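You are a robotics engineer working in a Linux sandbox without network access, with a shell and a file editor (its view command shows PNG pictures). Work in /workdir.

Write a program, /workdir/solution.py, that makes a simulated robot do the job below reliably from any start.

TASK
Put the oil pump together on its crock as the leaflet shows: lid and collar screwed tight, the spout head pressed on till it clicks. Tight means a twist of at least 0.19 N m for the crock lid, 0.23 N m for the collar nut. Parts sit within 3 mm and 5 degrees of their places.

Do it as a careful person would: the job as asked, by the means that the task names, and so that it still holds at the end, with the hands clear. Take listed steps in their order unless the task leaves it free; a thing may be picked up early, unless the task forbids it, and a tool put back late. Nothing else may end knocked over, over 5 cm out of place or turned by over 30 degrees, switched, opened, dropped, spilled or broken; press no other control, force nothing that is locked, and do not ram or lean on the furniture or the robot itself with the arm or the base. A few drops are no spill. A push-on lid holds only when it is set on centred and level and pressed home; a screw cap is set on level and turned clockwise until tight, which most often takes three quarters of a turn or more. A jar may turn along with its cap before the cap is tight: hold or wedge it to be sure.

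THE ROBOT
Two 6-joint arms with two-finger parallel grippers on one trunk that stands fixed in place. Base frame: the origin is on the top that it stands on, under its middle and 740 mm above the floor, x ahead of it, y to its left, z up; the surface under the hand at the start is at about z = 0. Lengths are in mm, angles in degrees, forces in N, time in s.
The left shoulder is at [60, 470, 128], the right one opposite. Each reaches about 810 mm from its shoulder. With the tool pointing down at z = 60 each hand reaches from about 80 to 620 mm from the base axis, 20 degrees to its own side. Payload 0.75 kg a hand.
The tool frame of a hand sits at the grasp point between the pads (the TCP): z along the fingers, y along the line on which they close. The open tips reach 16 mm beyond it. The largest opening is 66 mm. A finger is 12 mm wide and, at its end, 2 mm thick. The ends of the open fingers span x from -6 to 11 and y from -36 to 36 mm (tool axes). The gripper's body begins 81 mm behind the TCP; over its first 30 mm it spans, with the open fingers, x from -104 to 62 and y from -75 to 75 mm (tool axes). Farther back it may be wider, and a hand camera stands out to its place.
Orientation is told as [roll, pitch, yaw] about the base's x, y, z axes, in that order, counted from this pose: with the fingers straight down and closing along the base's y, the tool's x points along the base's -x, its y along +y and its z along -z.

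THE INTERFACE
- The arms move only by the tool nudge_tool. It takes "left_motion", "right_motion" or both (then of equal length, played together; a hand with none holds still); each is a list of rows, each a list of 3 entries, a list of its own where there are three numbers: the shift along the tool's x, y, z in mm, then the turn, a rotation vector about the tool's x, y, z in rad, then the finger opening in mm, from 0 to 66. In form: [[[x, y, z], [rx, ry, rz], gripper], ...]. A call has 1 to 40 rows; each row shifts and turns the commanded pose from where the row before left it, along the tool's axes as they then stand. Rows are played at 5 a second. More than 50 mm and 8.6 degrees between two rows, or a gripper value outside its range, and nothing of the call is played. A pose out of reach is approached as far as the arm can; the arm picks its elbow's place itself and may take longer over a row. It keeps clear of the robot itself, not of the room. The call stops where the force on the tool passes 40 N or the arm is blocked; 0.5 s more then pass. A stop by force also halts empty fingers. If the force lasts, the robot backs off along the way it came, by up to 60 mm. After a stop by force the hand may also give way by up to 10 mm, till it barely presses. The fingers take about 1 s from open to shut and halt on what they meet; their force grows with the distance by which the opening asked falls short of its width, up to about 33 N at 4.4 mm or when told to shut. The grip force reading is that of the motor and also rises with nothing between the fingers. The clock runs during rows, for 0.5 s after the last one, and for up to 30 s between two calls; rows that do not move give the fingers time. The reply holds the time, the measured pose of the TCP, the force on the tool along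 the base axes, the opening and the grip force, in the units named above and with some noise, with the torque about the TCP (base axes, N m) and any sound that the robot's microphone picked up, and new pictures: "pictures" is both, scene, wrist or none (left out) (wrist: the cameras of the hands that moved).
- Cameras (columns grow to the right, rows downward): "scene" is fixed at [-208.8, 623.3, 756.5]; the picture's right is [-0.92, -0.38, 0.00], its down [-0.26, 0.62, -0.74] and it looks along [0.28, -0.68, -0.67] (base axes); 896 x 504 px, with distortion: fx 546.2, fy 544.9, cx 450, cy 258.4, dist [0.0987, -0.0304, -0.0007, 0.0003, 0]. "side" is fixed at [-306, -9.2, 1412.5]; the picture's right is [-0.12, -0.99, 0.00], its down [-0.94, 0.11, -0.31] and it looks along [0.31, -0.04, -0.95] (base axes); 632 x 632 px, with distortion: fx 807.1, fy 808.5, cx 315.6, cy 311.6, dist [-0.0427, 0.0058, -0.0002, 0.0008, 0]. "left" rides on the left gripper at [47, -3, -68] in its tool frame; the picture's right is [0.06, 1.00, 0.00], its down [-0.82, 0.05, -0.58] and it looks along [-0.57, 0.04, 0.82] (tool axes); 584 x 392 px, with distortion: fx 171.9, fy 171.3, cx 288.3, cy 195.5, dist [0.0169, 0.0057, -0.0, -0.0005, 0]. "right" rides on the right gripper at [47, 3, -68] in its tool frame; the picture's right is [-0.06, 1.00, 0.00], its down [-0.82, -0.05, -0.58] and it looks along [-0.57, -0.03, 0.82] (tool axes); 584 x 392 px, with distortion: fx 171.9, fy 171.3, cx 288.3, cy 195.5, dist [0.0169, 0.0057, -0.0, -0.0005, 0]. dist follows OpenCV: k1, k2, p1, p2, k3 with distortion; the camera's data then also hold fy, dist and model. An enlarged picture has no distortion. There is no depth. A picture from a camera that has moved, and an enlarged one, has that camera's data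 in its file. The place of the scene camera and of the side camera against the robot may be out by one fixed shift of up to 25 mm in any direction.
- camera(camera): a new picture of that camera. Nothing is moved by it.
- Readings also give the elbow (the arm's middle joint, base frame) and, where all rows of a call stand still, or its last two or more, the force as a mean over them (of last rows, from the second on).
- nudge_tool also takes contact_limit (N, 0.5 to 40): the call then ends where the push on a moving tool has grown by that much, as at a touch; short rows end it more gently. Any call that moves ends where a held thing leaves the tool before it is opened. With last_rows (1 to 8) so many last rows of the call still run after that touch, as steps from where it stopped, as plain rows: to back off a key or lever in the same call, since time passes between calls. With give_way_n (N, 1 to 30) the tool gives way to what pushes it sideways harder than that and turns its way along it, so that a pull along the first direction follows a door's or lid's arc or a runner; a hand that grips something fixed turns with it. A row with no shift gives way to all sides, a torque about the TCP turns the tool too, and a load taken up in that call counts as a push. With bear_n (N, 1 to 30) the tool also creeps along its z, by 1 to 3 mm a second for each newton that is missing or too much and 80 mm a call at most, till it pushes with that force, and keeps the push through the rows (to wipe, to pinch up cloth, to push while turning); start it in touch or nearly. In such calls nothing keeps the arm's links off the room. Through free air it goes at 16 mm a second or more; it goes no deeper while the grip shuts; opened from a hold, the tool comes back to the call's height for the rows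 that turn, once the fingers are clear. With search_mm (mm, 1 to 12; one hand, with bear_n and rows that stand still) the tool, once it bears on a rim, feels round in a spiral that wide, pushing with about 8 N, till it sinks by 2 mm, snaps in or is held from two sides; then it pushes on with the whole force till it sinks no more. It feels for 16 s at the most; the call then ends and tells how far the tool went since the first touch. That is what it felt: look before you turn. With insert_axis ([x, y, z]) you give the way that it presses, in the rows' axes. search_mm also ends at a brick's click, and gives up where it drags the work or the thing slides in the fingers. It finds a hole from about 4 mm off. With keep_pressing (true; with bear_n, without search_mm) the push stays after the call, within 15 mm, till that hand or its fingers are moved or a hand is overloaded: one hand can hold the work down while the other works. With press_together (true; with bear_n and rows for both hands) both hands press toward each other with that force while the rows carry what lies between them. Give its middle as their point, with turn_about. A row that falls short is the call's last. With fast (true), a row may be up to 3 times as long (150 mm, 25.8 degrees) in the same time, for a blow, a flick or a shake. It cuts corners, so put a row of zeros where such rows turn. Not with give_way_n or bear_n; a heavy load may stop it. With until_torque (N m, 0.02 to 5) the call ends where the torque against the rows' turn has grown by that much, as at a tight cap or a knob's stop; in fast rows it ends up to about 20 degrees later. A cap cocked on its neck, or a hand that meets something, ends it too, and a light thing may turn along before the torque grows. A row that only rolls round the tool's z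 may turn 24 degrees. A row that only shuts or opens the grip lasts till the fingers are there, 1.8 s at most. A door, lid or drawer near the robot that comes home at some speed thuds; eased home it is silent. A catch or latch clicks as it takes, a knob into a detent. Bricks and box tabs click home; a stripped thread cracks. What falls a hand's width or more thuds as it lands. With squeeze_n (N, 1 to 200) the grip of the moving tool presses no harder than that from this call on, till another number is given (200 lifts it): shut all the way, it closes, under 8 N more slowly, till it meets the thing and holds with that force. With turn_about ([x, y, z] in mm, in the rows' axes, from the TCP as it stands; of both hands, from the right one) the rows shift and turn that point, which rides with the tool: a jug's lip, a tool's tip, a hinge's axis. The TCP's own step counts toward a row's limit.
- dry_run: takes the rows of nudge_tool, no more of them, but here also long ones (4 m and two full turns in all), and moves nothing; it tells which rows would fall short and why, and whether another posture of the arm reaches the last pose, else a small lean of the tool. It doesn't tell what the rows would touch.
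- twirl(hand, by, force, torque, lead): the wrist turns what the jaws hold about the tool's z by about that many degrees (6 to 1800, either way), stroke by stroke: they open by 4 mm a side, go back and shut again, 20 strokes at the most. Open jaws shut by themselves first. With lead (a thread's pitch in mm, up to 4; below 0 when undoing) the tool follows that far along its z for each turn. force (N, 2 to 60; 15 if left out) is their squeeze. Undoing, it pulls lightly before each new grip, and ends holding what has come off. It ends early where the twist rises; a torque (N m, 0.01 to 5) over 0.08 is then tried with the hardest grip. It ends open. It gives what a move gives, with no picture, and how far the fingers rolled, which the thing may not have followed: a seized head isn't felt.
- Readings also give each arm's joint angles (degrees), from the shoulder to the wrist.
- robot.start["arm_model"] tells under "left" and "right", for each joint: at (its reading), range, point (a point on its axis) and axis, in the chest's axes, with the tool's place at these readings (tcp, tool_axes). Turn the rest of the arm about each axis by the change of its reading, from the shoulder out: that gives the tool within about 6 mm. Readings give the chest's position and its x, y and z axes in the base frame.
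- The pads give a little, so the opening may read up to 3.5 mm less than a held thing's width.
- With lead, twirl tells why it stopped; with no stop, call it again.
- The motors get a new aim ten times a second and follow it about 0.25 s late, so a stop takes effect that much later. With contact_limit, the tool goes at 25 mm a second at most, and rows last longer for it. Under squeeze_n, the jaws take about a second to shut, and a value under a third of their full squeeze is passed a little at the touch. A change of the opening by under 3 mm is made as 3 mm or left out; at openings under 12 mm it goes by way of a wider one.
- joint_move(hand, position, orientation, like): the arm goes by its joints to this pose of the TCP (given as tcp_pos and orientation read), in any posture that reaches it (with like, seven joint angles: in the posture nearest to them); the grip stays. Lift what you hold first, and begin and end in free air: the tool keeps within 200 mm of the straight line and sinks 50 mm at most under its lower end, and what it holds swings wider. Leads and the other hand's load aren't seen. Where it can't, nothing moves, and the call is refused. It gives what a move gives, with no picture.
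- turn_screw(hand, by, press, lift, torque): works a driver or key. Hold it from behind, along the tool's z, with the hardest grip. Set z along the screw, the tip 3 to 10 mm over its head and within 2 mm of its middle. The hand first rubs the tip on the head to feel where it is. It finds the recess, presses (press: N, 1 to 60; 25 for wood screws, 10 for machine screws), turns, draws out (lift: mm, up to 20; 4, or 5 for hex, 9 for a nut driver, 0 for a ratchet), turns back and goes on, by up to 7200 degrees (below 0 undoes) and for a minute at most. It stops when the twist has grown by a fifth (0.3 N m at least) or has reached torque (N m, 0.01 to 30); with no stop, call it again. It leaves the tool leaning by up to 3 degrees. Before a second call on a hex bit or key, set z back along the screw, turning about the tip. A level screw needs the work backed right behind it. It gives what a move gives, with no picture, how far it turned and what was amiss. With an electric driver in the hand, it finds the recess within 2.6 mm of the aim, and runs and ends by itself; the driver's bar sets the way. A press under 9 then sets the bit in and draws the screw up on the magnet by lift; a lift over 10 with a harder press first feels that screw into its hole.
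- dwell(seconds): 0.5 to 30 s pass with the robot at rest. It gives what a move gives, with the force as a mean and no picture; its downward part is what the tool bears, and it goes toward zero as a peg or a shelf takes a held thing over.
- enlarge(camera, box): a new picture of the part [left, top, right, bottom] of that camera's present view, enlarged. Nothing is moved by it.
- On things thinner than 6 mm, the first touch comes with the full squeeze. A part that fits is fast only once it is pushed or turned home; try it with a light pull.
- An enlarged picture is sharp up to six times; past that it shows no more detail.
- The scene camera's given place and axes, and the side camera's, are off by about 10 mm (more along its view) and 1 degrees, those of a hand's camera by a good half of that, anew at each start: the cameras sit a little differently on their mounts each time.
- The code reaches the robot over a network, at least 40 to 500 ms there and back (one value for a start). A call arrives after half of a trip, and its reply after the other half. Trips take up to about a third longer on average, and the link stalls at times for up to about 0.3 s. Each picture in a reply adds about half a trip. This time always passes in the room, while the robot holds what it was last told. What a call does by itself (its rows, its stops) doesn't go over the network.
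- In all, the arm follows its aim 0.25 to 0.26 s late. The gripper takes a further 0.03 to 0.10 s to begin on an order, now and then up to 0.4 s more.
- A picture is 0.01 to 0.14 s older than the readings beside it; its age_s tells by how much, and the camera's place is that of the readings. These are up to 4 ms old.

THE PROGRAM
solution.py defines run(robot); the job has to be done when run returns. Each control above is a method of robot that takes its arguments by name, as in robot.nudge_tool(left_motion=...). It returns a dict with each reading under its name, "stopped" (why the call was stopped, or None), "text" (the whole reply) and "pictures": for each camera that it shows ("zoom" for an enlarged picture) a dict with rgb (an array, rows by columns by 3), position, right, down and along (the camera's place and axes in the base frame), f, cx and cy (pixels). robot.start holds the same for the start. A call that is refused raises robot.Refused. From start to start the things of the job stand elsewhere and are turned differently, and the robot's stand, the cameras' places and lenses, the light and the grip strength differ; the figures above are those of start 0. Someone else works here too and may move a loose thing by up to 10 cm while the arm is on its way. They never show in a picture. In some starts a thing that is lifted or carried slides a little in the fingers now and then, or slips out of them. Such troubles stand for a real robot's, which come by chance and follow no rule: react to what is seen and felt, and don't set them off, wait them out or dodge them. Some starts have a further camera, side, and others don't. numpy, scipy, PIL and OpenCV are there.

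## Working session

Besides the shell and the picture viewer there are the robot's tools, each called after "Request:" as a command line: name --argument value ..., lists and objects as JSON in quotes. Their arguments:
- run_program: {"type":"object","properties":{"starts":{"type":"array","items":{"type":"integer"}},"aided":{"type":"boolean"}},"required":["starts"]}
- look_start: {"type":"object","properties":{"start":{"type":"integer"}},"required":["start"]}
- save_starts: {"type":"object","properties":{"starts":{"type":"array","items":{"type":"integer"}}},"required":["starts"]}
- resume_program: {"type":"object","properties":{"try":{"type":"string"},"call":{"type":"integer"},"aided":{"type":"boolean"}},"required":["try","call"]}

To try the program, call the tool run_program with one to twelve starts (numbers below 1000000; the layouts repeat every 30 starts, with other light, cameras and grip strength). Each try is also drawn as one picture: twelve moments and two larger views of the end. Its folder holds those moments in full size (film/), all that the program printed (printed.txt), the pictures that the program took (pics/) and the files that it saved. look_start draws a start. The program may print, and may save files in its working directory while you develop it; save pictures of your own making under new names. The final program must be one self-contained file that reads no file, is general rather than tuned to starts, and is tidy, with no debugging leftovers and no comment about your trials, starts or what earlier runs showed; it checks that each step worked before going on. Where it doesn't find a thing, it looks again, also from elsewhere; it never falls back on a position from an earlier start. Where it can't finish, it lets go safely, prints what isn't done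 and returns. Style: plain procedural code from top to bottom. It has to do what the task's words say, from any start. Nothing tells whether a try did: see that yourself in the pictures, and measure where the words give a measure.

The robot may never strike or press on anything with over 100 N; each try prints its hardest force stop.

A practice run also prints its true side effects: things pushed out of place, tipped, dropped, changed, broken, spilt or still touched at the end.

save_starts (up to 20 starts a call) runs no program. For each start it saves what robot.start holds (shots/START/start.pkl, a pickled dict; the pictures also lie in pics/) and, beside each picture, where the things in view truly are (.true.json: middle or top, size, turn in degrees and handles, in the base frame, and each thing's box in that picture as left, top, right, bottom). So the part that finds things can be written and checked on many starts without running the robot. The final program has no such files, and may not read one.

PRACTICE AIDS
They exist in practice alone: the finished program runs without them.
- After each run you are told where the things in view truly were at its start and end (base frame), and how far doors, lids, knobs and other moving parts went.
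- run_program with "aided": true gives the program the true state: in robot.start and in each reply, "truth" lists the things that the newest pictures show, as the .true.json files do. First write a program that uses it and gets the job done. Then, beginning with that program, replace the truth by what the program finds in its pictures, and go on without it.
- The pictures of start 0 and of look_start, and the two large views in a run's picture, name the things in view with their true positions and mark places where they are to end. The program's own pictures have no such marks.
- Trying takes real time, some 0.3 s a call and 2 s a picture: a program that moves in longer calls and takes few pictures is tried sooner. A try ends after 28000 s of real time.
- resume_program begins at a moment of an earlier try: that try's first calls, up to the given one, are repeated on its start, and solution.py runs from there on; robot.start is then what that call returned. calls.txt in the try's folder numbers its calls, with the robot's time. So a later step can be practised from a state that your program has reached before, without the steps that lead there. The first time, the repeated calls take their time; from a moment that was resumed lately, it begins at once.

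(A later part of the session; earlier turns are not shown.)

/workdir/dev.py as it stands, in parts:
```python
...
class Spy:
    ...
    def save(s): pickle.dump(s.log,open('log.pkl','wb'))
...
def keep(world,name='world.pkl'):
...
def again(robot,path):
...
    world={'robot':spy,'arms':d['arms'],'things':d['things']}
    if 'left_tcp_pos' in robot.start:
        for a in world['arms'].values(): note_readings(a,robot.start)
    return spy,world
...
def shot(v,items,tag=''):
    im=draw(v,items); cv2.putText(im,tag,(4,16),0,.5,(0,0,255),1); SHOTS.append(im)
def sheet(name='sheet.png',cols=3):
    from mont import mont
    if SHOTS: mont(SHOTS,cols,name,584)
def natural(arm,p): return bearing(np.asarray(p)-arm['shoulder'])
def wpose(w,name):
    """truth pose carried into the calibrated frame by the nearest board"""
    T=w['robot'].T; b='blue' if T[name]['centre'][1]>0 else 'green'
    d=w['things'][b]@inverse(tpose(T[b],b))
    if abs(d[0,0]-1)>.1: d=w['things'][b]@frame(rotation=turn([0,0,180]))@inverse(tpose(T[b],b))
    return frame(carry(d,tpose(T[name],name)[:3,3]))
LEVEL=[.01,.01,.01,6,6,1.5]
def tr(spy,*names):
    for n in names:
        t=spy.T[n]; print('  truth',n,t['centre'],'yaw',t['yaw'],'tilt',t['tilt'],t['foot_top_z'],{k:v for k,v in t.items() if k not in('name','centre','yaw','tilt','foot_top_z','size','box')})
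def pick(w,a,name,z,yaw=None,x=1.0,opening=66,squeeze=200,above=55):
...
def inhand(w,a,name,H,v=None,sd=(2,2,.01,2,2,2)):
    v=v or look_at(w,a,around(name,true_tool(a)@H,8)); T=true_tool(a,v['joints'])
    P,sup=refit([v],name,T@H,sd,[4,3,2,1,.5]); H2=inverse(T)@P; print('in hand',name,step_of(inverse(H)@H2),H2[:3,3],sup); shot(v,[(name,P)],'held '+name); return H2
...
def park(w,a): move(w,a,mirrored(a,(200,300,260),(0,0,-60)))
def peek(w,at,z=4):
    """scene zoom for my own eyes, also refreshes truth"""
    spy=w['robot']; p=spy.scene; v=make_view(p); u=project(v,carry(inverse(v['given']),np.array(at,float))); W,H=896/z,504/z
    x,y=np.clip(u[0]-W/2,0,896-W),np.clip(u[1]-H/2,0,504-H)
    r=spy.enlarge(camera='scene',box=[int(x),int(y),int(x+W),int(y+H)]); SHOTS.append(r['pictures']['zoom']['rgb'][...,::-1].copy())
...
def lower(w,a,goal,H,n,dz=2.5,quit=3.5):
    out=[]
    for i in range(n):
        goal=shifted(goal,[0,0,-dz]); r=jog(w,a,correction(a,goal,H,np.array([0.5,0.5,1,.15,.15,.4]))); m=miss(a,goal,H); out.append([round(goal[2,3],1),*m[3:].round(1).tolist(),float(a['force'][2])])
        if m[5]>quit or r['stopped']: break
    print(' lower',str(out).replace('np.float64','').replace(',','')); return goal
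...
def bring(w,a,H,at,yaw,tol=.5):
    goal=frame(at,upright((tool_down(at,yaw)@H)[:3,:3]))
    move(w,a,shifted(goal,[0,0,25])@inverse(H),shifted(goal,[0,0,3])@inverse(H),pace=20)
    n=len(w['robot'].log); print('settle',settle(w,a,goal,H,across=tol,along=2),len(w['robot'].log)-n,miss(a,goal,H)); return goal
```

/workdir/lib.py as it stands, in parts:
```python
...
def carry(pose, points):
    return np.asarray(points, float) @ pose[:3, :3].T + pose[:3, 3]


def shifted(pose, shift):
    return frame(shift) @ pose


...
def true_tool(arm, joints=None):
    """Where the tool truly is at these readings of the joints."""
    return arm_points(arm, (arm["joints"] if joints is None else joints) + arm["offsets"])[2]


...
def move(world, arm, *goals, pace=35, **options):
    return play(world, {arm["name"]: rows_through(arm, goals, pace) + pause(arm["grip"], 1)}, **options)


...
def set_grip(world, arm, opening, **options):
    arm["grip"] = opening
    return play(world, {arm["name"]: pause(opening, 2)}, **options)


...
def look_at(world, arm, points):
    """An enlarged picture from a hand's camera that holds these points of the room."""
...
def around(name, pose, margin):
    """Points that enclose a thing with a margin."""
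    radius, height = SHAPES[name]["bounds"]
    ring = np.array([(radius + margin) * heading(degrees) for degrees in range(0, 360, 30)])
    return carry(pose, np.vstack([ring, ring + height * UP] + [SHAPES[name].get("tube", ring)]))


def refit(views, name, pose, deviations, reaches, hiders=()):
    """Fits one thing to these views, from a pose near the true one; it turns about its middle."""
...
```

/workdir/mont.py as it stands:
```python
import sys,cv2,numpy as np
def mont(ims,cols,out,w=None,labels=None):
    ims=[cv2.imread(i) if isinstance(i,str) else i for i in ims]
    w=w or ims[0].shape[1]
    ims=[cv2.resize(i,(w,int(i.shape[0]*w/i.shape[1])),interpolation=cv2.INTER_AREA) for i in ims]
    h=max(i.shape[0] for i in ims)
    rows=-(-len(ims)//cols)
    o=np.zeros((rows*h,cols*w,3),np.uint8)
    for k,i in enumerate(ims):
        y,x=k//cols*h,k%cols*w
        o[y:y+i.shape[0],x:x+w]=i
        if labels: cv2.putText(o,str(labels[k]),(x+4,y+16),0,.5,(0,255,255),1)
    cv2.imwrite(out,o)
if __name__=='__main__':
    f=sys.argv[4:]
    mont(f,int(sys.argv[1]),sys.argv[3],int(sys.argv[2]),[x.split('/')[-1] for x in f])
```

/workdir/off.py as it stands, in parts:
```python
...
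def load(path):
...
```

```bash
cd /workdir; cat dev.py; echo -------; cat solution.py; echo ------; cat off.py; cat build.py
```

```text
import sys,pickle,time,os
sys.path.insert(0,'/workdir')
from lib import *
np.set_printoptions(suppress=True,linewidth=200,precision=2)
NAMES={'crock lid':'lid','collar nut':'collar','spout head':'spout','pump barrel':'barrel','valve ball':'ball','pump spring':'spring','piston rod':'rod','stoneware crock':'crock','blue drying board':'blue','green drying board':'green'}
class Spy:
    """records every call, keeps the newest truth"""
    def __init__(s,robot):
        s.robot=robot; s.start=robot.start; s.Refused=robot.Refused; s.log=[('start',{},robot.start)]; s.T={}; s.eat(robot.start); s.scene=(robot.start.get('pictures') or {}).get('scene')
    def eat(s,r):
        for t in r.get('truth',[]) or []: s.T[NAMES.get(t['name'],t['name'])]=t
    def __getattr__(s,n):
        f=getattr(s.robot,n)
        def g(**k):
            r=f(**k); s.log.append((n,k,r)); s.eat(r); return r
        return g
    def save(s): pickle.dump(s.log,open('log.pkl','wb'))
def tpose(t,name):
    if name in('blue','green'): return frame(np.r_[t['centre'][:2],0],turn([0,0,t['yaw']+90]))
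    return frame(np.r_[t['centre'][:2],t['foot_top_z'][0]])
def begin(robot):
    spy=Spy(robot); world={'robot':spy,'arms':{h:make_arm(robot.start,h) for h in SIDE},'things':{}}
    V=survey(world); calibrate(world,V); world['views']=V
    return spy,world
def keep(world,name='world.pkl'):
    pickle.dump({'arms':world['arms'],'things':world['things'],'T':world['robot'].T,'scene':world['robot'].scene,'n':len(world['robot'].log)-1},open(name,'wb'))
def again(robot,path):
    d=pickle.load(open(path,'rb')); spy=Spy(robot); spy.T={**d['T'],**spy.T}; spy.scene=d['scene']
    world={'robot':spy,'arms':d['arms'],'things':d['things']}
    if 'left_tcp_pos' in robot.start:
        for a in world['arms'].values(): note_readings(a,robot.start)
    return spy,world
def say(tag,arm,r=None):
    p=true_tool(arm); h=arm['name']
    print(tag,p[:3,3].round(1),'tilt',p[:2,2].round(3),'j6',arm['joints'][5].round(1),'F',arm['force'],'M',r and r[h+'_torque'],'w',arm['width'],r and r['stopped'],r and r['clock'])
def draw(v,items,gamma=.7,up=1):
    im=(255*(np.clip(np.exp(v['log'])-15,0,255)/255)**gamma).astype(np.uint8)[...,::-1].copy()
    if up!=1: im=cv2.resize(im,None,fx=up,fy=up,interpolation=cv2.INTER_CUBIC)
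    for n,pose in items:
        A=inverse(eye_pose(v))@pose; eye=inverse(A)[:3,3]
        P=outline(SHAPES[n],eye,max(.5,7/up*np.linalg.norm(eye)/v['focal'][0]))[0]; L=carry(A,P)
        for u in (project(v,L[L[:,2]>10])+.5)*up-.5:
            if np.abs(u).max()<5000: cv2.circle(im,tuple(np.round(u*16).astype(int)),12,(255,0,255),-1,cv2.LINE_AA,4)
    return im
SHOTS=[]
def shot(v,items,tag=''):
    im=draw(v,items); cv2.putText(im,tag,(4,16),0,.5,(0,0,255),1); SHOTS.append(im)
def sheet(name='sheet.png',cols=3):
    from mont import mont
    if SHOTS: mont(SHOTS,cols,name,584)
def natural(arm,p): return bearing(np.asarray(p)-arm['shoulder'])
def wpose(w,name):
    """truth pose carried into the calibrated frame by the nearest board"""
    T=w['robot'].T; b='blue' if T[name]['centre'][1]>0 else 'green'
    d=w['things'][b]@inverse(tpose(T[b],b))
    if abs(d[0,0]-1)>.1: d=w['things'][b]@frame(rotation=turn([0,0,180]))@inverse(tpose(T[b],b))
    return frame(carry(d,tpose(T[name],name)[:3,3]))
LEVEL=[.01,.01,.01,6,6,1.5]
def tr(spy,*names):
    for n in names:
        t=spy.T[n]; print('  truth',n,t['centre'],'yaw',t['yaw'],'tilt',t['tilt'],t['foot_top_z'],{k:v for k,v in t.items() if k not in('name','centre','yaw','tilt','foot_top_z','size','box')})
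def pick(w,a,name,z,yaw=None,x=1.0,opening=66,squeeze=200,above=55):
    P=wpose(w,name); p=P[:3,3]; yaw=natural(a,p) if yaw is None else yaw
    G=tool_down(p+[0,0,z],yaw); a['grip']=opening
    move(w,a,shifted(G,[0,0,250-G[2,3]]),shifted(G,[0,0,above]))
    v=look_at(w,a,around(name,P,10)); P,sup=refit([v],name,P,LEVEL,[6,4,2,1,.5]); shot(v,[(name,P)],name); print('seen',name,P[:3,3],sup)
    G=tool_down(P[:3,3]+[0,0,z],yaw)@frame([-x,0,0]); n=len(w['robot'].log)
    move(w,a,shifted(G,[0,0,25])); ok=settle(w,a,shifted(G,[0,0,20]),across=1.5,along=4)
    move(w,a,shifted(G,[0,0,4]),pace=10); ok=settle(w,a,G,across=.8,along=1); print('settled',ok,len(w['robot'].log)-n,miss(a,G,np.eye(4)))
    r=set_grip(w,a,0,squeeze_n=squeeze); r=set_grip(w,a,0); say('gripped',a,r); print(r[a['name']+'_grasp_force'])
    H=inverse(true_tool(a))@P
    r=move(w,a,shifted(G,[0,0,40]),pace=15); say('lifted',a,r)
    return H
def inhand(w,a,name,H,v=None,sd=(2,2,.01,2,2,2)):
    v=v or look_at(w,a,around(name,true_tool(a)@H,8)); T=true_tool(a,v['joints'])
    P,sup=refit([v],name,T@H,sd,[4,3,2,1,.5]); H2=inverse(T)@P; print('in hand',name,step_of(inverse(H)@H2),H2[:3,3],sup); shot(v,[(name,P)],'held '+name); return H2
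def observe(w,a,at,zoom=70):
    v=look_at(w,a,np.asarray(at)+zoom*np.vstack([np.eye(3),-np.eye(3)])); return v
def park(w,a): move(w,a,mirrored(a,(200,300,260),(0,0,-60)))
def peek(w,at,z=4):
    """scene zoom for my own eyes, also refreshes truth"""
    spy=w['robot']; p=spy.scene; v=make_view(p); u=project(v,carry(inverse(v['given']),np.array(at,float))); W,H=896/z,504/z
    x,y=np.clip(u[0]-W/2,0,896-W),np.clip(u[1]-H/2,0,504-H)
    r=spy.enlarge(camera='scene',box=[int(x),int(y),int(x+W),int(y+H)]); SHOTS.append(r['pictures']['zoom']['rgb'][...,::-1].copy())
def upright(R): return turn_onto(R[:,2],UP)@R
def short(r): return ' | '.join(l for l in r['text'].split('\n') if not l.startswith(('left_','right_','chest','clock')))
def lower(w,a,goal,H,n,dz=2.5,quit=3.5):
    out=[]
    for i in range(n):
        goal=shifted(goal,[0,0,-dz]); r=jog(w,a,correction(a,goal,H,np.array([0.5,0.5,1,.15,.15,.4]))); m=miss(a,goal,H); out.append([round(goal[2,3],1),*m[3:].round(1).tolist(),float(a['force'][2])])
        if m[5]>quit or r['stopped']: break
    print(' lower',str(out).replace('np.float64','').replace(',','')); return goal
def target(w,a,name,P,sd=LEVEL,hiders=()):
    v=look_at(w,a,around(name,P,10)); P,sup=refit([v],name,P,sd,[4,2,1,.5],hiders); print('target',name,step_of(P),sup); shot(v,[(name,P)]); return P
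def bring(w,a,H,at,yaw,tol=.5):
    goal=frame(at,upright((tool_down(at,yaw)@H)[:3,:3]))
    move(w,a,shifted(goal,[0,0,25])@inverse(H),shifted(goal,[0,0,3])@inverse(H),pace=20)
    n=len(w['robot'].log); print('settle',settle(w,a,goal,H,across=tol,along=2),len(w['robot'].log)-n,miss(a,goal,H)); return goal
-------
import sys; sys.path.insert(0,'/workdir')
from dev import *
def run(robot):
    spy,w=again(robot,'/workdir/runs/013_start1/world2.pkl'); L,R=w['arms']['left'],w['arms']['right']
    try:
        move(w,L,shifted(true_tool(L),[0,0,70])); park(w,L)
        C=wpose(w,'crock'); c=C[:3,3]; yaw=natural(R,c)
        move(w,R,tool_down(c+[0,0,290],yaw),tool_down(c+[0,0,200],yaw))
        P=target(w,R,'lid',frame(c+[0,0,94]),[.01,.01,.01,6,6,3]); c=P[:3,3]; w['things']['lid']=P
        move(w,R,tool_down(c+[0,0,190],yaw))
        H=pick(w,R,'barrel',121,x=3,squeeze=15)
        move(w,R,shifted(true_tool(R),[0,0,130])); H=inhand(w,R,'barrel',H)
        goal=bring(w,R,H,c+[0,0,52],yaw,1); goal=lower(w,R,goal,H,5,4)
        move(w,R,shifted(goal,[0,0,-85])@inverse(H),pace=12); say('in',R); print(carry(true_tool(R)@H,[0,0,0])-c); peek(w,c+[0,0,60]); tr(spy,'barrel')
        set_grip(w,R,60); move(w,R,shifted(true_tool(R),[0,0,50])); peek(w,c+[0,0,60]); tr(spy,'barrel')
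        B=target(w,R,'barrel',frame(c+[0,0,-67]),[.01,.01,.01,3,3,3],[('lid',P)]); b=carry(B,[0,0,120]); w['things']['barrel']=B
        keep(w,'w1.pkl'); print('KEPT',len(spy.log)-1)
        H=pick(w,R,'ball',19,x=3.5,opening=40,squeeze=10)
        move(w,R,shifted(true_tool(R),[0,0,150])); H=inhand(w,R,'ball',H,sd=[.01,.01,.01,2,2,2])
        goal=bring(w,R,H,b+[0,0,5],yaw,1); set_grip(w,R,30); move(w,R,shifted(true_tool(R),[0,0,50])); 
        v=look_at(w,R,around('barrel',B,5)); shot(v,[]); tr(spy,'ball')
        keep(w,'w2.pkl'); print('KEPT',len(spy.log)-1)
        H=pick(w,R,'spring',52,x=3,opening=50,squeeze=8)
        move(w,R,shifted(true_tool(R),[0,0,130])); H=inhand(w,R,'spring',H)
        goal=bring(w,R,H,b+[0,0,5],yaw); goal=lower(w,R,goal,H,12); peek(w,c+[0,0,60]); tr(spy,'spring')
        set_grip(w,R,36); move(w,R,shifted(true_tool(R),[0,0,50])); v=look_at(w,R,around('barrel',B,5)); shot(v,[]); tr(spy,'spring','ball')
        keep(w,'w3.pkl'); print('KEPT',len(spy.log)-1)
        H=pick(w,R,'rod',90,x=3,opening=40,squeeze=15)
        move(w,R,shifted(true_tool(R),[0,0,130])); H=inhand(w,R,'rod',H)
        goal=bring(w,R,H,b+[0,0,5],yaw); goal=lower(w,R,goal,H,6); goal=lower(w,R,goal,H,7,5); peek(w,c+[0,0,60]); tr(spy,'rod')
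        set_grip(w,R,36); move(w,R,shifted(true_tool(R),[0,0,50])); v=look_at(w,R,around('barrel',B,5)); shot(v,[]); peek(w,c+[0,0,60]); tr(spy,'spring','ball','rod','barrel')
        keep(w,'w4.pkl'); print('KEPT',len(spy.log)-1)
    finally: spy.save(); sheet(cols=4)
------
import build,pickle,time
from lib import *
from mont import mont
np.set_printoptions(suppress=True,linewidth=200,precision=2)
NAMES={'crock lid':'lid','collar nut':'collar','spout head':'spout','pump barrel':'barrel','valve ball':'ball','pump spring':'spring','piston rod':'rod','stoneware crock':'crock','blue drying board':'blue','green drying board':'green'}
def load(path):
    log=pickle.load(open(path,'rb')); st=log[0][1]
    arms={h:make_arm(st,h) for h in SIDE}; views=[]; T={}
    for tag,r in log:
        for t in r.get('truth',[]): T[NAMES.get(t['name'],t['name'])]=t
        if 'left_tcp_pos' in r:
            for a in arms.values(): note_readings(a,r)
        z=(r.get('pictures') or {}).get('zoom')
        if z is not None:
            h=min(arms,key=lambda h:np.linalg.norm(arms[h]['read'][:3,3]-z['position']))
            v=make_view(z,arms[h]); v['tag']=NAMES.get(tag[5:],'zoom'); views.append(v)
    return st,arms,views,T
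def show(v,items,gamma=.7,free=False,up=1):
    im=(255*(np.clip(np.exp(v['log'])-15,0,255)/255)**gamma).astype(np.uint8)[...,::-1].copy()
    if free: im[layer(v,'free')<.5,2]=160
    if up!=1: im=cv2.resize(im,None,fx=up,fy=up,interpolation=cv2.INTER_CUBIC)
    for sh,pose in items:
        A=inverse(eye_pose(v))@pose; eye=inverse(A)[:3,3]
        P=outline(sh,eye,max(.5,6/up*np.linalg.norm(eye)/v['focal'][0]))[0]
        L=carry(A,P)
        for u in (project(v,L[L[:,2]>10])+.5)*up-.5:
            if np.abs(u).max()<5000: cv2.circle(im,tuple(np.round(u*16).astype(int)),12,(255,0,255),-1,cv2.LINE_AA,4)
    return im
def tpose(t,name):
    if name in('blue','green'): return frame(np.r_[t['centre'][:2],0],turn([0,0,t['yaw']+90]))
    return frame(np.r_[t['centre'][:2],t['foot_top_z'][0]])
def free_fit(v,items,reaches,sd=(1,1,1,4,4,4),about=None):
    """free correction of one view against known things; returns camera pose"""
    E=v.get('E',eye_pose(v)); c=frame(about) if about is not None else frame(E[:3,3]+200*E[:3,2])
    def place(x):
        place.E=c@step(x)@inverse(c)@E; e=inverse(place.E); return [e@p for s,p in items]
    x,sup=fit_edges([(v,s,()) for s,p in items],place,sd,reaches)
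    v['E']=place.E; return x,sup
def pin(v):
    w=dict(v); w['maps']=dict(v['maps']); w['maps'][('free',0.0)]=layer(v,'free'); w['arm']=None; w['given']=v.get('E',eye_pose(v)); w['slack']=np.zeros(6); return w
def rzmap(items,shape,rr,zz):
    acc=np.zeros((len(zz),len(rr)));cnt=acc+1e-6
    a=np.linspace(0,2*np.pi,72,endpoint=False);c,s=np.cos(a),np.sin(a)
    for v,pose in items:
        A=inverse(v['E'])@pose; eye=inverse(A)[:3,3]; img=layer(v,'log',.8); fr=layer(v,'free')
        Rr,Z=np.meshgrid(rr,zz); P=np.stack([Rr[...,None]*c,Rr[...,None]*s,Z[...,None]+0*c],-1)
        u=project(v,carry(A,P)); t=unit(project(v,carry(A,P+.1*np.c_[-s,c,0*c]))-u); n=np.stack([-t[...,1],t[...,0]],-1)
        g=np.linalg.norm(sample(img,u+.5*n)-sample(img,u-.5*n),axis=-1); ok=sample(fr,u)>.99
        acc+=(g**2/(g**2+.04**2)*ok).sum(-1); cnt+=ok.sum(-1)
    return acc/cnt
def rzshow(m,shape,rr,zz,k):
    im=cv2.applyColorMap((255*np.clip((m-np.percentile(m,5))/(m.max()-np.percentile(m,5)),0,1)).astype(np.uint8),cv2.COLORMAP_INFERNO)
    d=rr[1]-rr[0]; im=cv2.resize(im,None,fx=k*d,fy=k*d,interpolation=cv2.INTER_LINEAR)[::-1].copy()
    f=lambda r,z:(int((r-rr[0]+d/2)*k),int((zz[-1]+d/2-z)*k))
    pr=shape['profile']
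    for p,q in zip(pr[:-1],pr[1:]): cv2.line(im,f(*p),f(*q),(0,255,0),1)
    for r in range(int(rr[0]),int(rr[-1])+1):
        if r%5==0: cv2.putText(im,str(r),(f(r,0)[0]-8,im.shape[0]-10),0,.4,(255,255,255)); cv2.line(im,(f(r,0)[0],im.shape[0]-7),(f(r,0)[0],im.shape[0]),(255,255,255))
    for z in range(int(zz[0]),int(zz[-1])+1):
        if z%5==0: cv2.putText(im,str(z),(8,f(0,z)[1]+4),0,.4,(255,255,255)); cv2.line(im,(0,f(0,z)[1]),(7,f(0,z)[1]),(255,255,255))
    return im
def refit_profile(items,shape,fixed,reach=1.0,prior=.5):
    """joint fit of poses and profile; items (view,pose); fixed: list of (vertex,0|1)"""
    pr=shape['profile'].copy(); n=len(pr); S=np.eye(2*n)/prior**2; b=np.zeros(2*n); rec=[]
    for i,j in fixed: S[2*i+j,2*i+j]+=1e9
    cnt=np.zeros((n,2))
    for v,pose in items:
        e=edge_profiles(v,shape,inverse(v['E'])@pose,reach)
        if e is None: continue
        d,w=nearest_edges(e,np.zeros(len(e['points'])),e['spread']*.6); w0=w.copy(); w=w/e['noise']**2
        P=e['points']; r=np.hypot(P[:,0],P[:,1]); J=e['jacobian']; Jr=(J[:,3]*P[:,0]+J[:,4]*P[:,1])/r; Jz=J[:,5]
        B=np.zeros((len(P),2*n))
        for k in range(len(P)):
            q=np.array([r[k],P[k,2]]); dv=np.linalg.norm(pr-q,axis=1)
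            if dv.min()<1e-4: i=dv.argmin(); B[k,2*i:2*i+2]=Jr[k],Jz[k]; cnt[i]+=w0[k],1
            else:
                sg=pr[1:]-pr[:-1]; t=np.clip(((q-pr[:-1])*sg).sum(1)/(sg*sg).sum(1),0,1); i=np.linalg.norm(pr[:-1]+t[:,None]*sg-q,axis=1).argmin()
                B[k,2*i]=Jr[k]*(1-t[i]);B[k,2*i+2]=Jr[k]*t[i]
        H=(J.T*w)@J+np.diag(1/np.array([.15,.15,.01,1,1,1])**2); C=(J.T*w)@B; g=(J.T*w)@d; Hi=np.linalg.inv(H)
        S+=(B.T*w)@B-C.T@Hi@C; b+=(B.T*w)@d-C.T@Hi@g; rec.append((v,pose,Hi,C,g))
    x=np.linalg.solve(S,b)
    for v,pose,Hi,C,g in rec: v['E']=pose@inverse(step(Hi@(g-C@x)))@inverse(pose)@v['E']
    return lathe(pr+x.reshape(-1,2),shape['faint']),cnt[:,0]/np.maximum(cnt[:,1],1)
import glob
open('/workdir/lib.py','w').write(''.join(open(f).read() for f in sorted(glob.glob('/workdir/src/*.py'))))
```

View /workdir/start0/pics/000_scene.png

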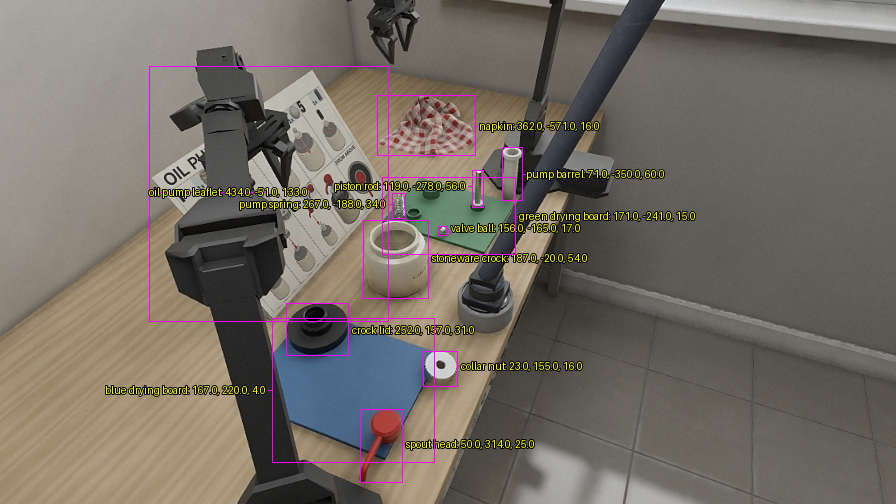

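```bash
cd /workdir; python - <<'E'
import json,glob
for s in (1,6,15):
    fs=sorted(glob.glob(f'shots/{s}/**/*.true.json',recursive=True))
    T={}
    for f in fs:
        d=json.load(open(f))
        for t in (d if isinstance(d,list) else d.get('things',d)):
            T[t['name']]=t
    print(s,fs)
    for n,t in T.items(): print('  ',{k:v for k,v in t.items() if k!='box'})
E
```

```text
1 ['shots/1/pics/000_left.true.json', 'shots/1/pics/000_right.true.json', 'shots/1/pics/000_scene.true.json', 'shots/1/pics/000_side.true.json']
   {'name': 'pump barrel', 'centre': [170.0, -296.0, 68.0], 'size': [40.0, 40.0, 120.0], 'yaw': -62.0, 'tilt': 0, 'foot_top_z': [8.0, 128.0]}
   {'name': 'valve ball', 'centre': [283.0, -202.0, 17.0], 'size': [18.0, 18.0, 18.0], 'yaw': 152.0, 'tilt': 0, 'foot_top_z': [8.0, 26.0]}
   {'name': 'pump spring', 'centre': [157.0, -171.0, 34.0], 'size': [24.0, 24.0, 52.0], 'yaw': 83.0, 'tilt': 0, 'foot_top_z': [8.0, 60.0]}
   {'name': 'piston rod', 'centre': [117.0, -290.0, 56.0], 'size': [24.0, 24.0, 95.0], 'yaw': -90.0, 'tilt': 0, 'foot_top_z': [8.0, 103.0]}
   {'name': 'crock lid', 'centre': [227.0, 220.0, 31.0], 'size': [102.0, 102.0, 46.0], 'yaw': -90.0, 'tilt': 0, 'foot_top_z': [8.0, 54.0]}
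   {'name': 'collar nut', 'centre': [131.0, 85.0, 11.0], 'size': [51.0, 51.0, 22.0], 'yaw': -100.0, 'tilt': 0, 'foot_top_z': [0.0, 23.0]}
   {'name': 'spout head', 'centre': [6.0, 307.0, 17.0], 'size': [44.0, 104.0, 33.0], 'yaw': -67.0, 'tilt': 22, 'foot_top_z': [-15.0, 48.0]}
   {'name': 'oil pump leaflet', 'centre': [435.0, -29.0, 133.0], 'size': [420.0, 193.0, 265.0], 'yaw': -97.0, 'tilt': 0, 'foot_top_z': [0.0, 265.0]}
   {'name': 'stoneware crock', 'centre': [187.0, -20.0, 54.0], 'size': [116.0, 116.0, 108.0], 'yaw': -90.0, 'tilt': 0, 'foot_top_z': [0.0, 108.0]}
   {'name': 'blue drying board', 'centre': [167.0, 220.0, 4.0], 'size': [200.0, 260.0, 8.0], 'yaw': -90.0, 'tilt': 0, 'foot_top_z': [0.0, 8.0]}
   {'name': 'green drying board', 'centre': [167.0, -250.0, 15.0], 'size': [180.0, 240.0, 30.0], 'yaw': -90.0, 'tilt': 0, 'foot_top_z': [0.0, 30.0]}
6 ['shots/6/pics/000_left.true.json', 'shots/6/pics/000_right.true.json', 'shots/6/pics/000_scene.true.json', 'shots/6/pics/000_side.true.json']
   {'name': 'pump barrel', 'centre': [-23.0, -339.0, 15.0], 'size': [40.0, 40.0, 120.0], 'yaw': -84.0, 'tilt': 90, 'foot_top_z': [-10.0, 40.0]}
   {'name': 'valve ball', 'centre': [136.0, -155.0, 9.0], 'size': [18.0, 18.0, 18.0], 'yaw': -104.0, 'tilt': 0, 'foot_top_z': [0.0, 18.0]}
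   {'name': 'pump spring', 'centre': [63.0, -150.0, 11.0], 'size': [24.0, 24.0, 52.0], 'yaw': 7.0, 'tilt': 90, 'foot_top_z': [-3.0, 26.0]}
   {'name': 'piston rod', 'centre': [115.0, -307.0, 56.0], 'size': [24.0, 24.0, 95.0], 'yaw': -84.0, 'tilt': 0, 'foot_top_z': [8.0, 103.0]}
   {'name': 'crock lid', 'centre': [175.0, 123.0, 30.0], 'size': [102.0, 102.0, 46.0], 'yaw': 108.0, 'tilt': 9, 'foot_top_z': [-2.0, 62.0]}
   {'name': 'collar nut', 'centre': [82.0, 238.0, 19.0], 'size': [51.0, 51.0, 22.0], 'yaw': -81.0, 'tilt': 0, 'foot_top_z': [8.0, 31.0]}
   {'name': 'spout head', 'centre': [228.0, 364.0, 17.0], 'size': [44.0, 104.0, 33.0], 'yaw': 72.0, 'tilt': 0, 'foot_top_z': [0.0, 33.0]}
   {'name': 'oil pump leaflet', 'centre': [436.0, -57.0, 133.0], 'size': [420.0, 193.0, 265.0], 'yaw': -89.0, 'tilt': 0, 'foot_top_z': [0.0, 265.0]}
   {'name': 'stoneware crock', 'centre': [187.0, -20.0, 54.0], 'size': [116.0, 116.0, 108.0], 'yaw': -90.0, 'tilt': 0, 'foot_top_z': [0.0, 108.0]}
   {'name': 'green drying board', 'centre': [160.0, -262.0, 15.0], 'size': [180.0, 240.0, 30.0], 'yaw': -84.0, 'tilt': 0, 'foot_top_z': [0.0, 30.0]}
   {'name': 'blue drying board', 'centre': [125.0, 227.0, 4.0], 'size': [200.0, 260.0, 8.0], 'yaw': -86.0, 'tilt': 0, 'foot_top_z': [0.0, 8.0]}
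15 ['shots/15/pics/000_left.true.json', 'shots/15/pics/000_right.true.json', 'shots/15/pics/000_scene.true.json', 'shots/15/pics/000_side.true.json']
   {'name': 'pump barrel', 'centre': [270.0, -368.0, 60.0], 'size': [40.0, 40.0, 120.0], 'yaw': -165.0, 'tilt': 0, 'foot_top_z': [0.0, 120.0]}
   {'name': 'valve ball', 'centre': [74.0, -178.0, 17.0], 'size': [18.0, 18.0, 18.0], 'yaw': -29.0, 'tilt': 0, 'foot_top_z': [8.0, 26.0]}
   {'name': 'pump spring', 'centre': [232.0, -205.0, 34.0], 'size': [24.0, 24.0, 52.0], 'yaw': -90.0, 'tilt': 0, 'foot_top_z': [8.0, 60.0]}
   {'name': 'piston rod', 'centre': [117.0, -290.0, 56.0], 'size': [24.0, 24.0, 95.0], 'yaw': -90.0, 'tilt': 0, 'foot_top_z': [8.0, 103.0]}
   {'name': 'crock lid', 'centre': [213.0, 167.0, 31.0], 'size': [102.0, 102.0, 46.0], 'yaw': 19.0, 'tilt': 0, 'foot_top_z': [8.0, 54.0]}
   {'name': 'collar nut', 'centre': [32.0, 178.0, 17.0], 'size': [51.0, 51.0, 22.0], 'yaw': -153.0, 'tilt': 15, 'foot_top_z': [-2.0, 36.0]}
   {'name': 'spout head', 'centre': [2.0, 305.0, 15.0], 'size': [44.0, 104.0, 33.0], 'yaw': -131.0, 'tilt': 79, 'foot_top_z': [-19.0, 49.0]}
   {'name': 'oil pump leaflet', 'centre': [439.0, -17.0, 133.0], 'size': [420.0, 193.0, 265.0], 'yaw': -95.0, 'tilt': 0, 'foot_top_z': [0.0, 265.0]}
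   {'name': 'stoneware crock', 'centre': [187.0, -20.0, 54.0], 'size': [116.0, 116.0, 108.0], 'yaw': -90.0, 'tilt': 0, 'foot_top_z': [0.0, 108.0]}
   {'name': 'green drying board', 'centre': [167.0, -250.0, 15.0], 'size': [180.0, 240.0, 30.0], 'yaw': -90.0, 'tilt': 0, 'foot_top_z': [0.0, 30.0]}
   {'name': 'blue drying board', 'centre': [169.0, 221.0, 4.0], 'size': [200.0, 260.0, 8.0], 'yaw': -86.0, 'tilt': 0, 'foot_top_z': [0.0, 8.0]}
```

View /workdir/runs/014_start1/sheet.png

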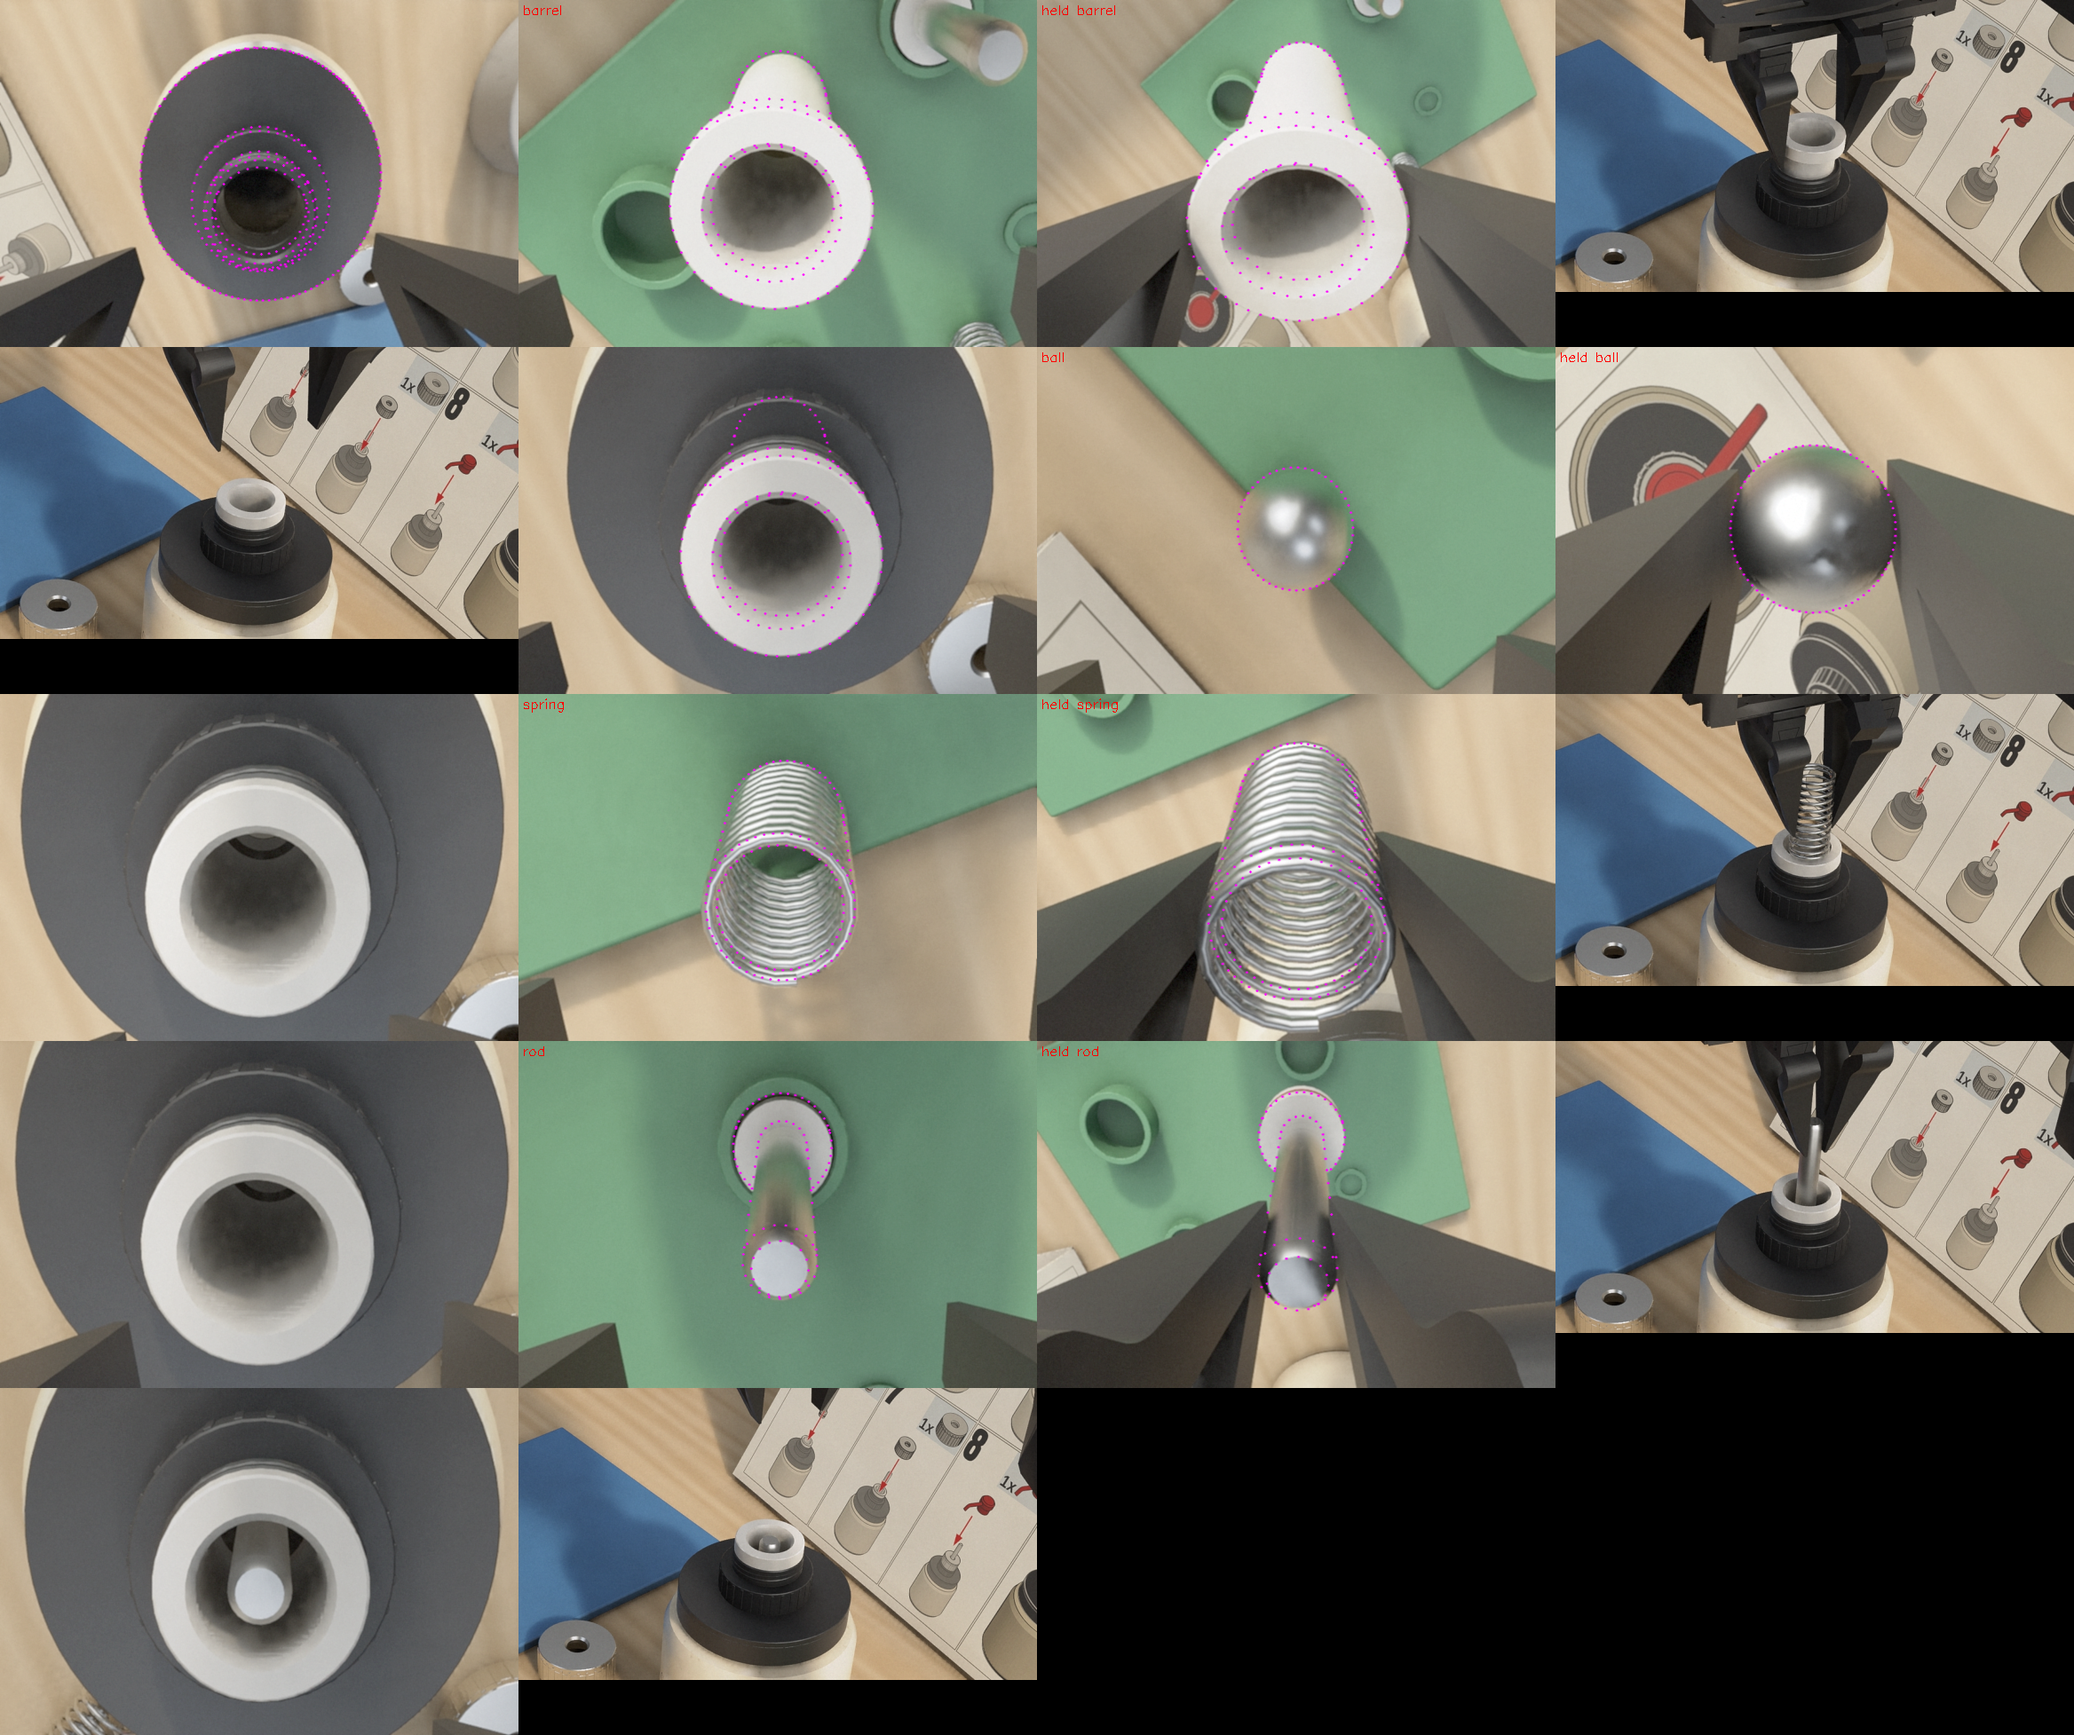

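```bash
cd /workdir; python - <<'E'
import re
s=open('dev.py').read()
s=s.replace("def pick(w,a,name,z,yaw=None,x=1.0,opening=66,squeeze=200,above=55):\n    P=wpose(w,name);","def pick(w,a,name,z,yaw=None,x=1.0,opening=66,squeeze=200,above=55,z0=None,sd=None):\n    P=wpose(w,name)\n    if z0 is not None: P[2,3]=z0\n   ")
s=s.replace("P,sup=refit([v],name,P,LEVEL,[6,4,2,1,.5]); shot(v,[(name,P)],name); print('seen'","P,sup=refit([v],name,P,sd or LEVEL,[6,4,2,1,.5]); shot(v,[(name,P)],name); print('seen'")
open('dev.py','w').write(s)
E
cat > solution.py <<'E'
import sys; sys.path.insert(0,'/workdir')
from dev import *
def run(robot):
    spy,w=again(robot,'/workdir/runs/014_start1/w2.pkl'); L,R=w['arms']['left'],w['arms']['right']
    try:
        B=w['things']['barrel']; b=carry(B,[0,0,120]); c=w['things']['lid'][:3,3]; yaw=natural(R,c)
        H=pick(w,R,'spring',52,x=3,opening=50,squeeze=8,z0=8,sd=[.01,.01,.01,6,6,.1])
        move(w,R,shifted(true_tool(R),[0,0,130])); H=inhand(w,R,'spring',H,sd=(.5,.5,.01,1,1,.3))
        goal=bring(w,R,H,b+[0,0,5],yaw); v=look_at(w,R,around('spring',true_tool(R)@H,8)); shot(v,[('spring',true_tool(R)@H),('barrel',B)])
        goal=lower(w,R,goal,H,10); peek(w,c+[0,0,60]); tr(spy,'spring')
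        v=look_at(w,R,around('spring',true_tool(R)@H,8)); shot(v,[('spring',true_tool(R)@H),('barrel',B)])
        set_grip(w,R,36); move(w,R,shifted(true_tool(R),[0,0,50])); v=look_at(w,R,around('barrel',B,5)); shot(v,[]); tr(spy,'spring','ball')
        keep(w,'w3.pkl'); print('KEPT',len(spy.log)-1)
        H=pick(w,R,'rod',90,x=3,opening=40,squeeze=15)
        move(w,R,shifted(true_tool(R),[0,0,130])); H=inhand(w,R,'rod',H)
        goal=bring(w,R,H,b+[0,0,5],yaw); goal=lower(w,R,goal,H,6); goal=lower(w,R,goal,H,6,5); peek(w,c+[0,0,60]); tr(spy,'rod')
        set_grip(w,R,36); move(w,R,shifted(true_tool(R),[0,0,50])); v=look_at(w,R,around('barrel',B,5)); shot(v,[]); peek(w,c+[0,0,60]); tr(spy,'spring','ball','rod','barrel')
        park(w,R)
        keep(w,'w4.pkl'); print('KEPT',len(spy.log)-1)
    finally: spy.save(); sheet(cols=4)
E
```

```text
(no output)
```

Request:
resume_program --try "014_start1" --call 184 --aided true

```text
start 1: the program ran to its end; ended at 349 s after 67 calls; force stops 0; side effects: none; picture: runs/015_start1/film.png
truly, at the start (base frame, mm): pump barrel middle [170.0, -296.0, 68.0], turned -62.0 degrees; valve ball middle [283.0, -202.0, 17.0], turned 152.0 degrees; pump spring middle [157.0, -171.0, 34.0], turned 83.0 degrees; piston rod middle [117.0, -290.0, 56.0], turned -90.0 degrees; crock lid middle [227.0, 220.0, 31.0], turned -90.0 degrees; collar nut middle [131.0, 85.0, 11.0], turned -100.0 degrees; spout head middle [6.0, 307.0, 17.0], turned -67.0 degrees; oil pump leaflet middle [435.0, -29.0, 133.0], turned -97.0 degrees; stoneware crock middle [187.0, -20.0, 54.0], turned -90.0 degrees; blue drying board middle [167.0, 220.0, 4.0], turned -90.0 degrees; green drying board middle [167.0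, -250.0, 15.0], turned -90.0 degrees
truly, at the end (base frame, mm): pump barrel middle [187.0, -21.0, 88.0], turned -45.0 degrees; valve ball middle [187.0, -21.0, 40.0], turned -178.0 degrees; pump spring middle [188.0, -21.0, 78.0], turned 85.0 degrees; piston rod middle [187.0, -22.0, 152.0], turned -90.0 degrees; crock lid middle [188.0, -21.0, 117.0], turned 16.0 degrees; collar nut middle [131.0, 85.0, 11.0], turned -100.0 degrees; spout head middle [7.0, 307.0, 17.0], turned -67.0 degrees; green drying board middle [167.0, -250.0, 15.0], turned -90.0 degrees; blue drying board middle [167.0, 220.0, 4.0], turned -90.0 degrees; stoneware crock middle [188.0, -21.0, 54.0], turned -91.0 degrees; oil pump leaflet middle [435.0, -29.0, 133.0], turned -97.0 degrees; napkin middle [362.0, -571.0, 16.0], its own corners [[402.0, -603.0, 1.0], [350.0, -662.0, 16.0], [258.0, -541.0, 1.0], [460.0, -445.0, 1.0]], 34% lying open
seen spring [ 157.48 -171.77    7.86] 0.5601153654689273
settled True 4 [ 0.05 -0.05 -0.2   0.2  -0.23  0.28]
gripped [ 158.6 -169.8   58.3] tilt [-0. -0.] j6 -4.0 F [-0.6 -1.4  3.3] M [0.01, 0.1, -0.05] w 22.7 None 286.9
8.0
lifted [ 158.2 -171.8   90.4] tilt [-0.01 -0.02] j6 -4.0 F [ 0.1  3.2 -7.6] M [0.35, -0.17, 0.0] w 22.7 None 288.2
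in hand spring [ 1.19 -0.44 -0.    0.96  1.2  -1.26] [ 0.55 -0.15 51.69] 0.798268972830192
settle True 5 [ 0.13 -0.06  0.08 -0.04 -0.41  1.05]
 lower [[(153.1) -0.2 -1.4 -1.2 4.6] [(150.6) -0.2 -1.4 1.2 0.1] [(148.1) -0.2 -0.3 2.7 -0.2] [(145.6) 0.6 1.6 0.6 4.4] [(143.1) 0.6 0.2 1.8 4.0] [(140.6) 0.2 -0.8 -3.3 2.7] [(138.1) 0.2 0.0 -0.6 2.9] [(135.6) 0.9 1.2 1.4 0.1] [(133.1) 0.4 -0.3 -1.5 3.5] [(130.6) -0.3 -0.4 0.2 3.1]]
  truth spring [186.0, -22.0, 158.0] yaw 85.0 tilt 1 [131.0, 184.0] {}
  truth spring [187.0, -22.0, 78.0] yaw 85.0 tilt 0 [52.0, 104.0] {}
  truth ball [187.0, -22.0, 40.0] yaw -178.0 tilt 31 [27.0, 53.0] {}
KEPT 33
seen rod [ 116.53 -290.99    7.76] 0.5904752990951458
settled True 5 [ 0.07 -0.14 -0.18 -0.11  0.06  0.07]
gripped [ 118.3 -288.8   98.6] tilt [0.01 0.01] j6 -3.9 F [-0.4  1.1  0. ] M [0.34, 0.01, -0.06] w 10.9 None 321.9
14.5
lifted [ 118.2 -288.3  133. ] tilt [ 0.   -0.01] j6 -3.6 F [ 0.6 -0.4 -5.8] M [0.3, -0.23, 0.03] w 10.9 None 323.3
in hand rod [ 1.11 -0.1  -0.    1.21  0.85  1.91] [ 2.1   0.38 88.9 ] 0.6104314989386836
settle True 3 [-0.29  0.03 -0.14  0.53 -0.16  0.07]
 lower [[(153.1) 0.5 0.4 0.5 7.8] [(150.6) 0.1 0.4 -0.4 7.8] [(148.1) -0.2 0.3 0.2 6.6] [(145.6) -0.9 0.2 0.8 3.0] [(143.1) -1.0 0.7 2.6 7.3] [(140.6) 0.4 0.3 -2.5 -2.4]]
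 lower [[(135.6) 0.4 -0.6 0.9 5.5] [(130.6) -0.2 -0.5 -0.0 3.9] [(125.6) 0.2 -0.2 1.0 5.2] [(120.6) 0.5 0.1 -0.5 4.8] [(115.6) -0.2 -0.8 0.1 5.4] [(110.6) -0.1 -0.2 0.7 3.4]]
  truth rod [187.0, -21.0, 156.0] yaw -90.0 tilt 1 [109.0, 204.0] {}
  truth spring [188.0, -21.0, 78.0] yaw 85.0 tilt 0 [52.0, 104.0] {}
  truth ball [187.0, -21.0, 40.0] yaw -178.0 tilt 31 [27.0, 53.0] {}
  truth rod [187.0, -22.0, 152.0] yaw -90.0 tilt 0 [104.0, 199.0] {}
  truth barrel [187.0, -21.0, 88.0] yaw -45.0 tilt 0 [28.0, 148.0] {}
KEPT 67
```

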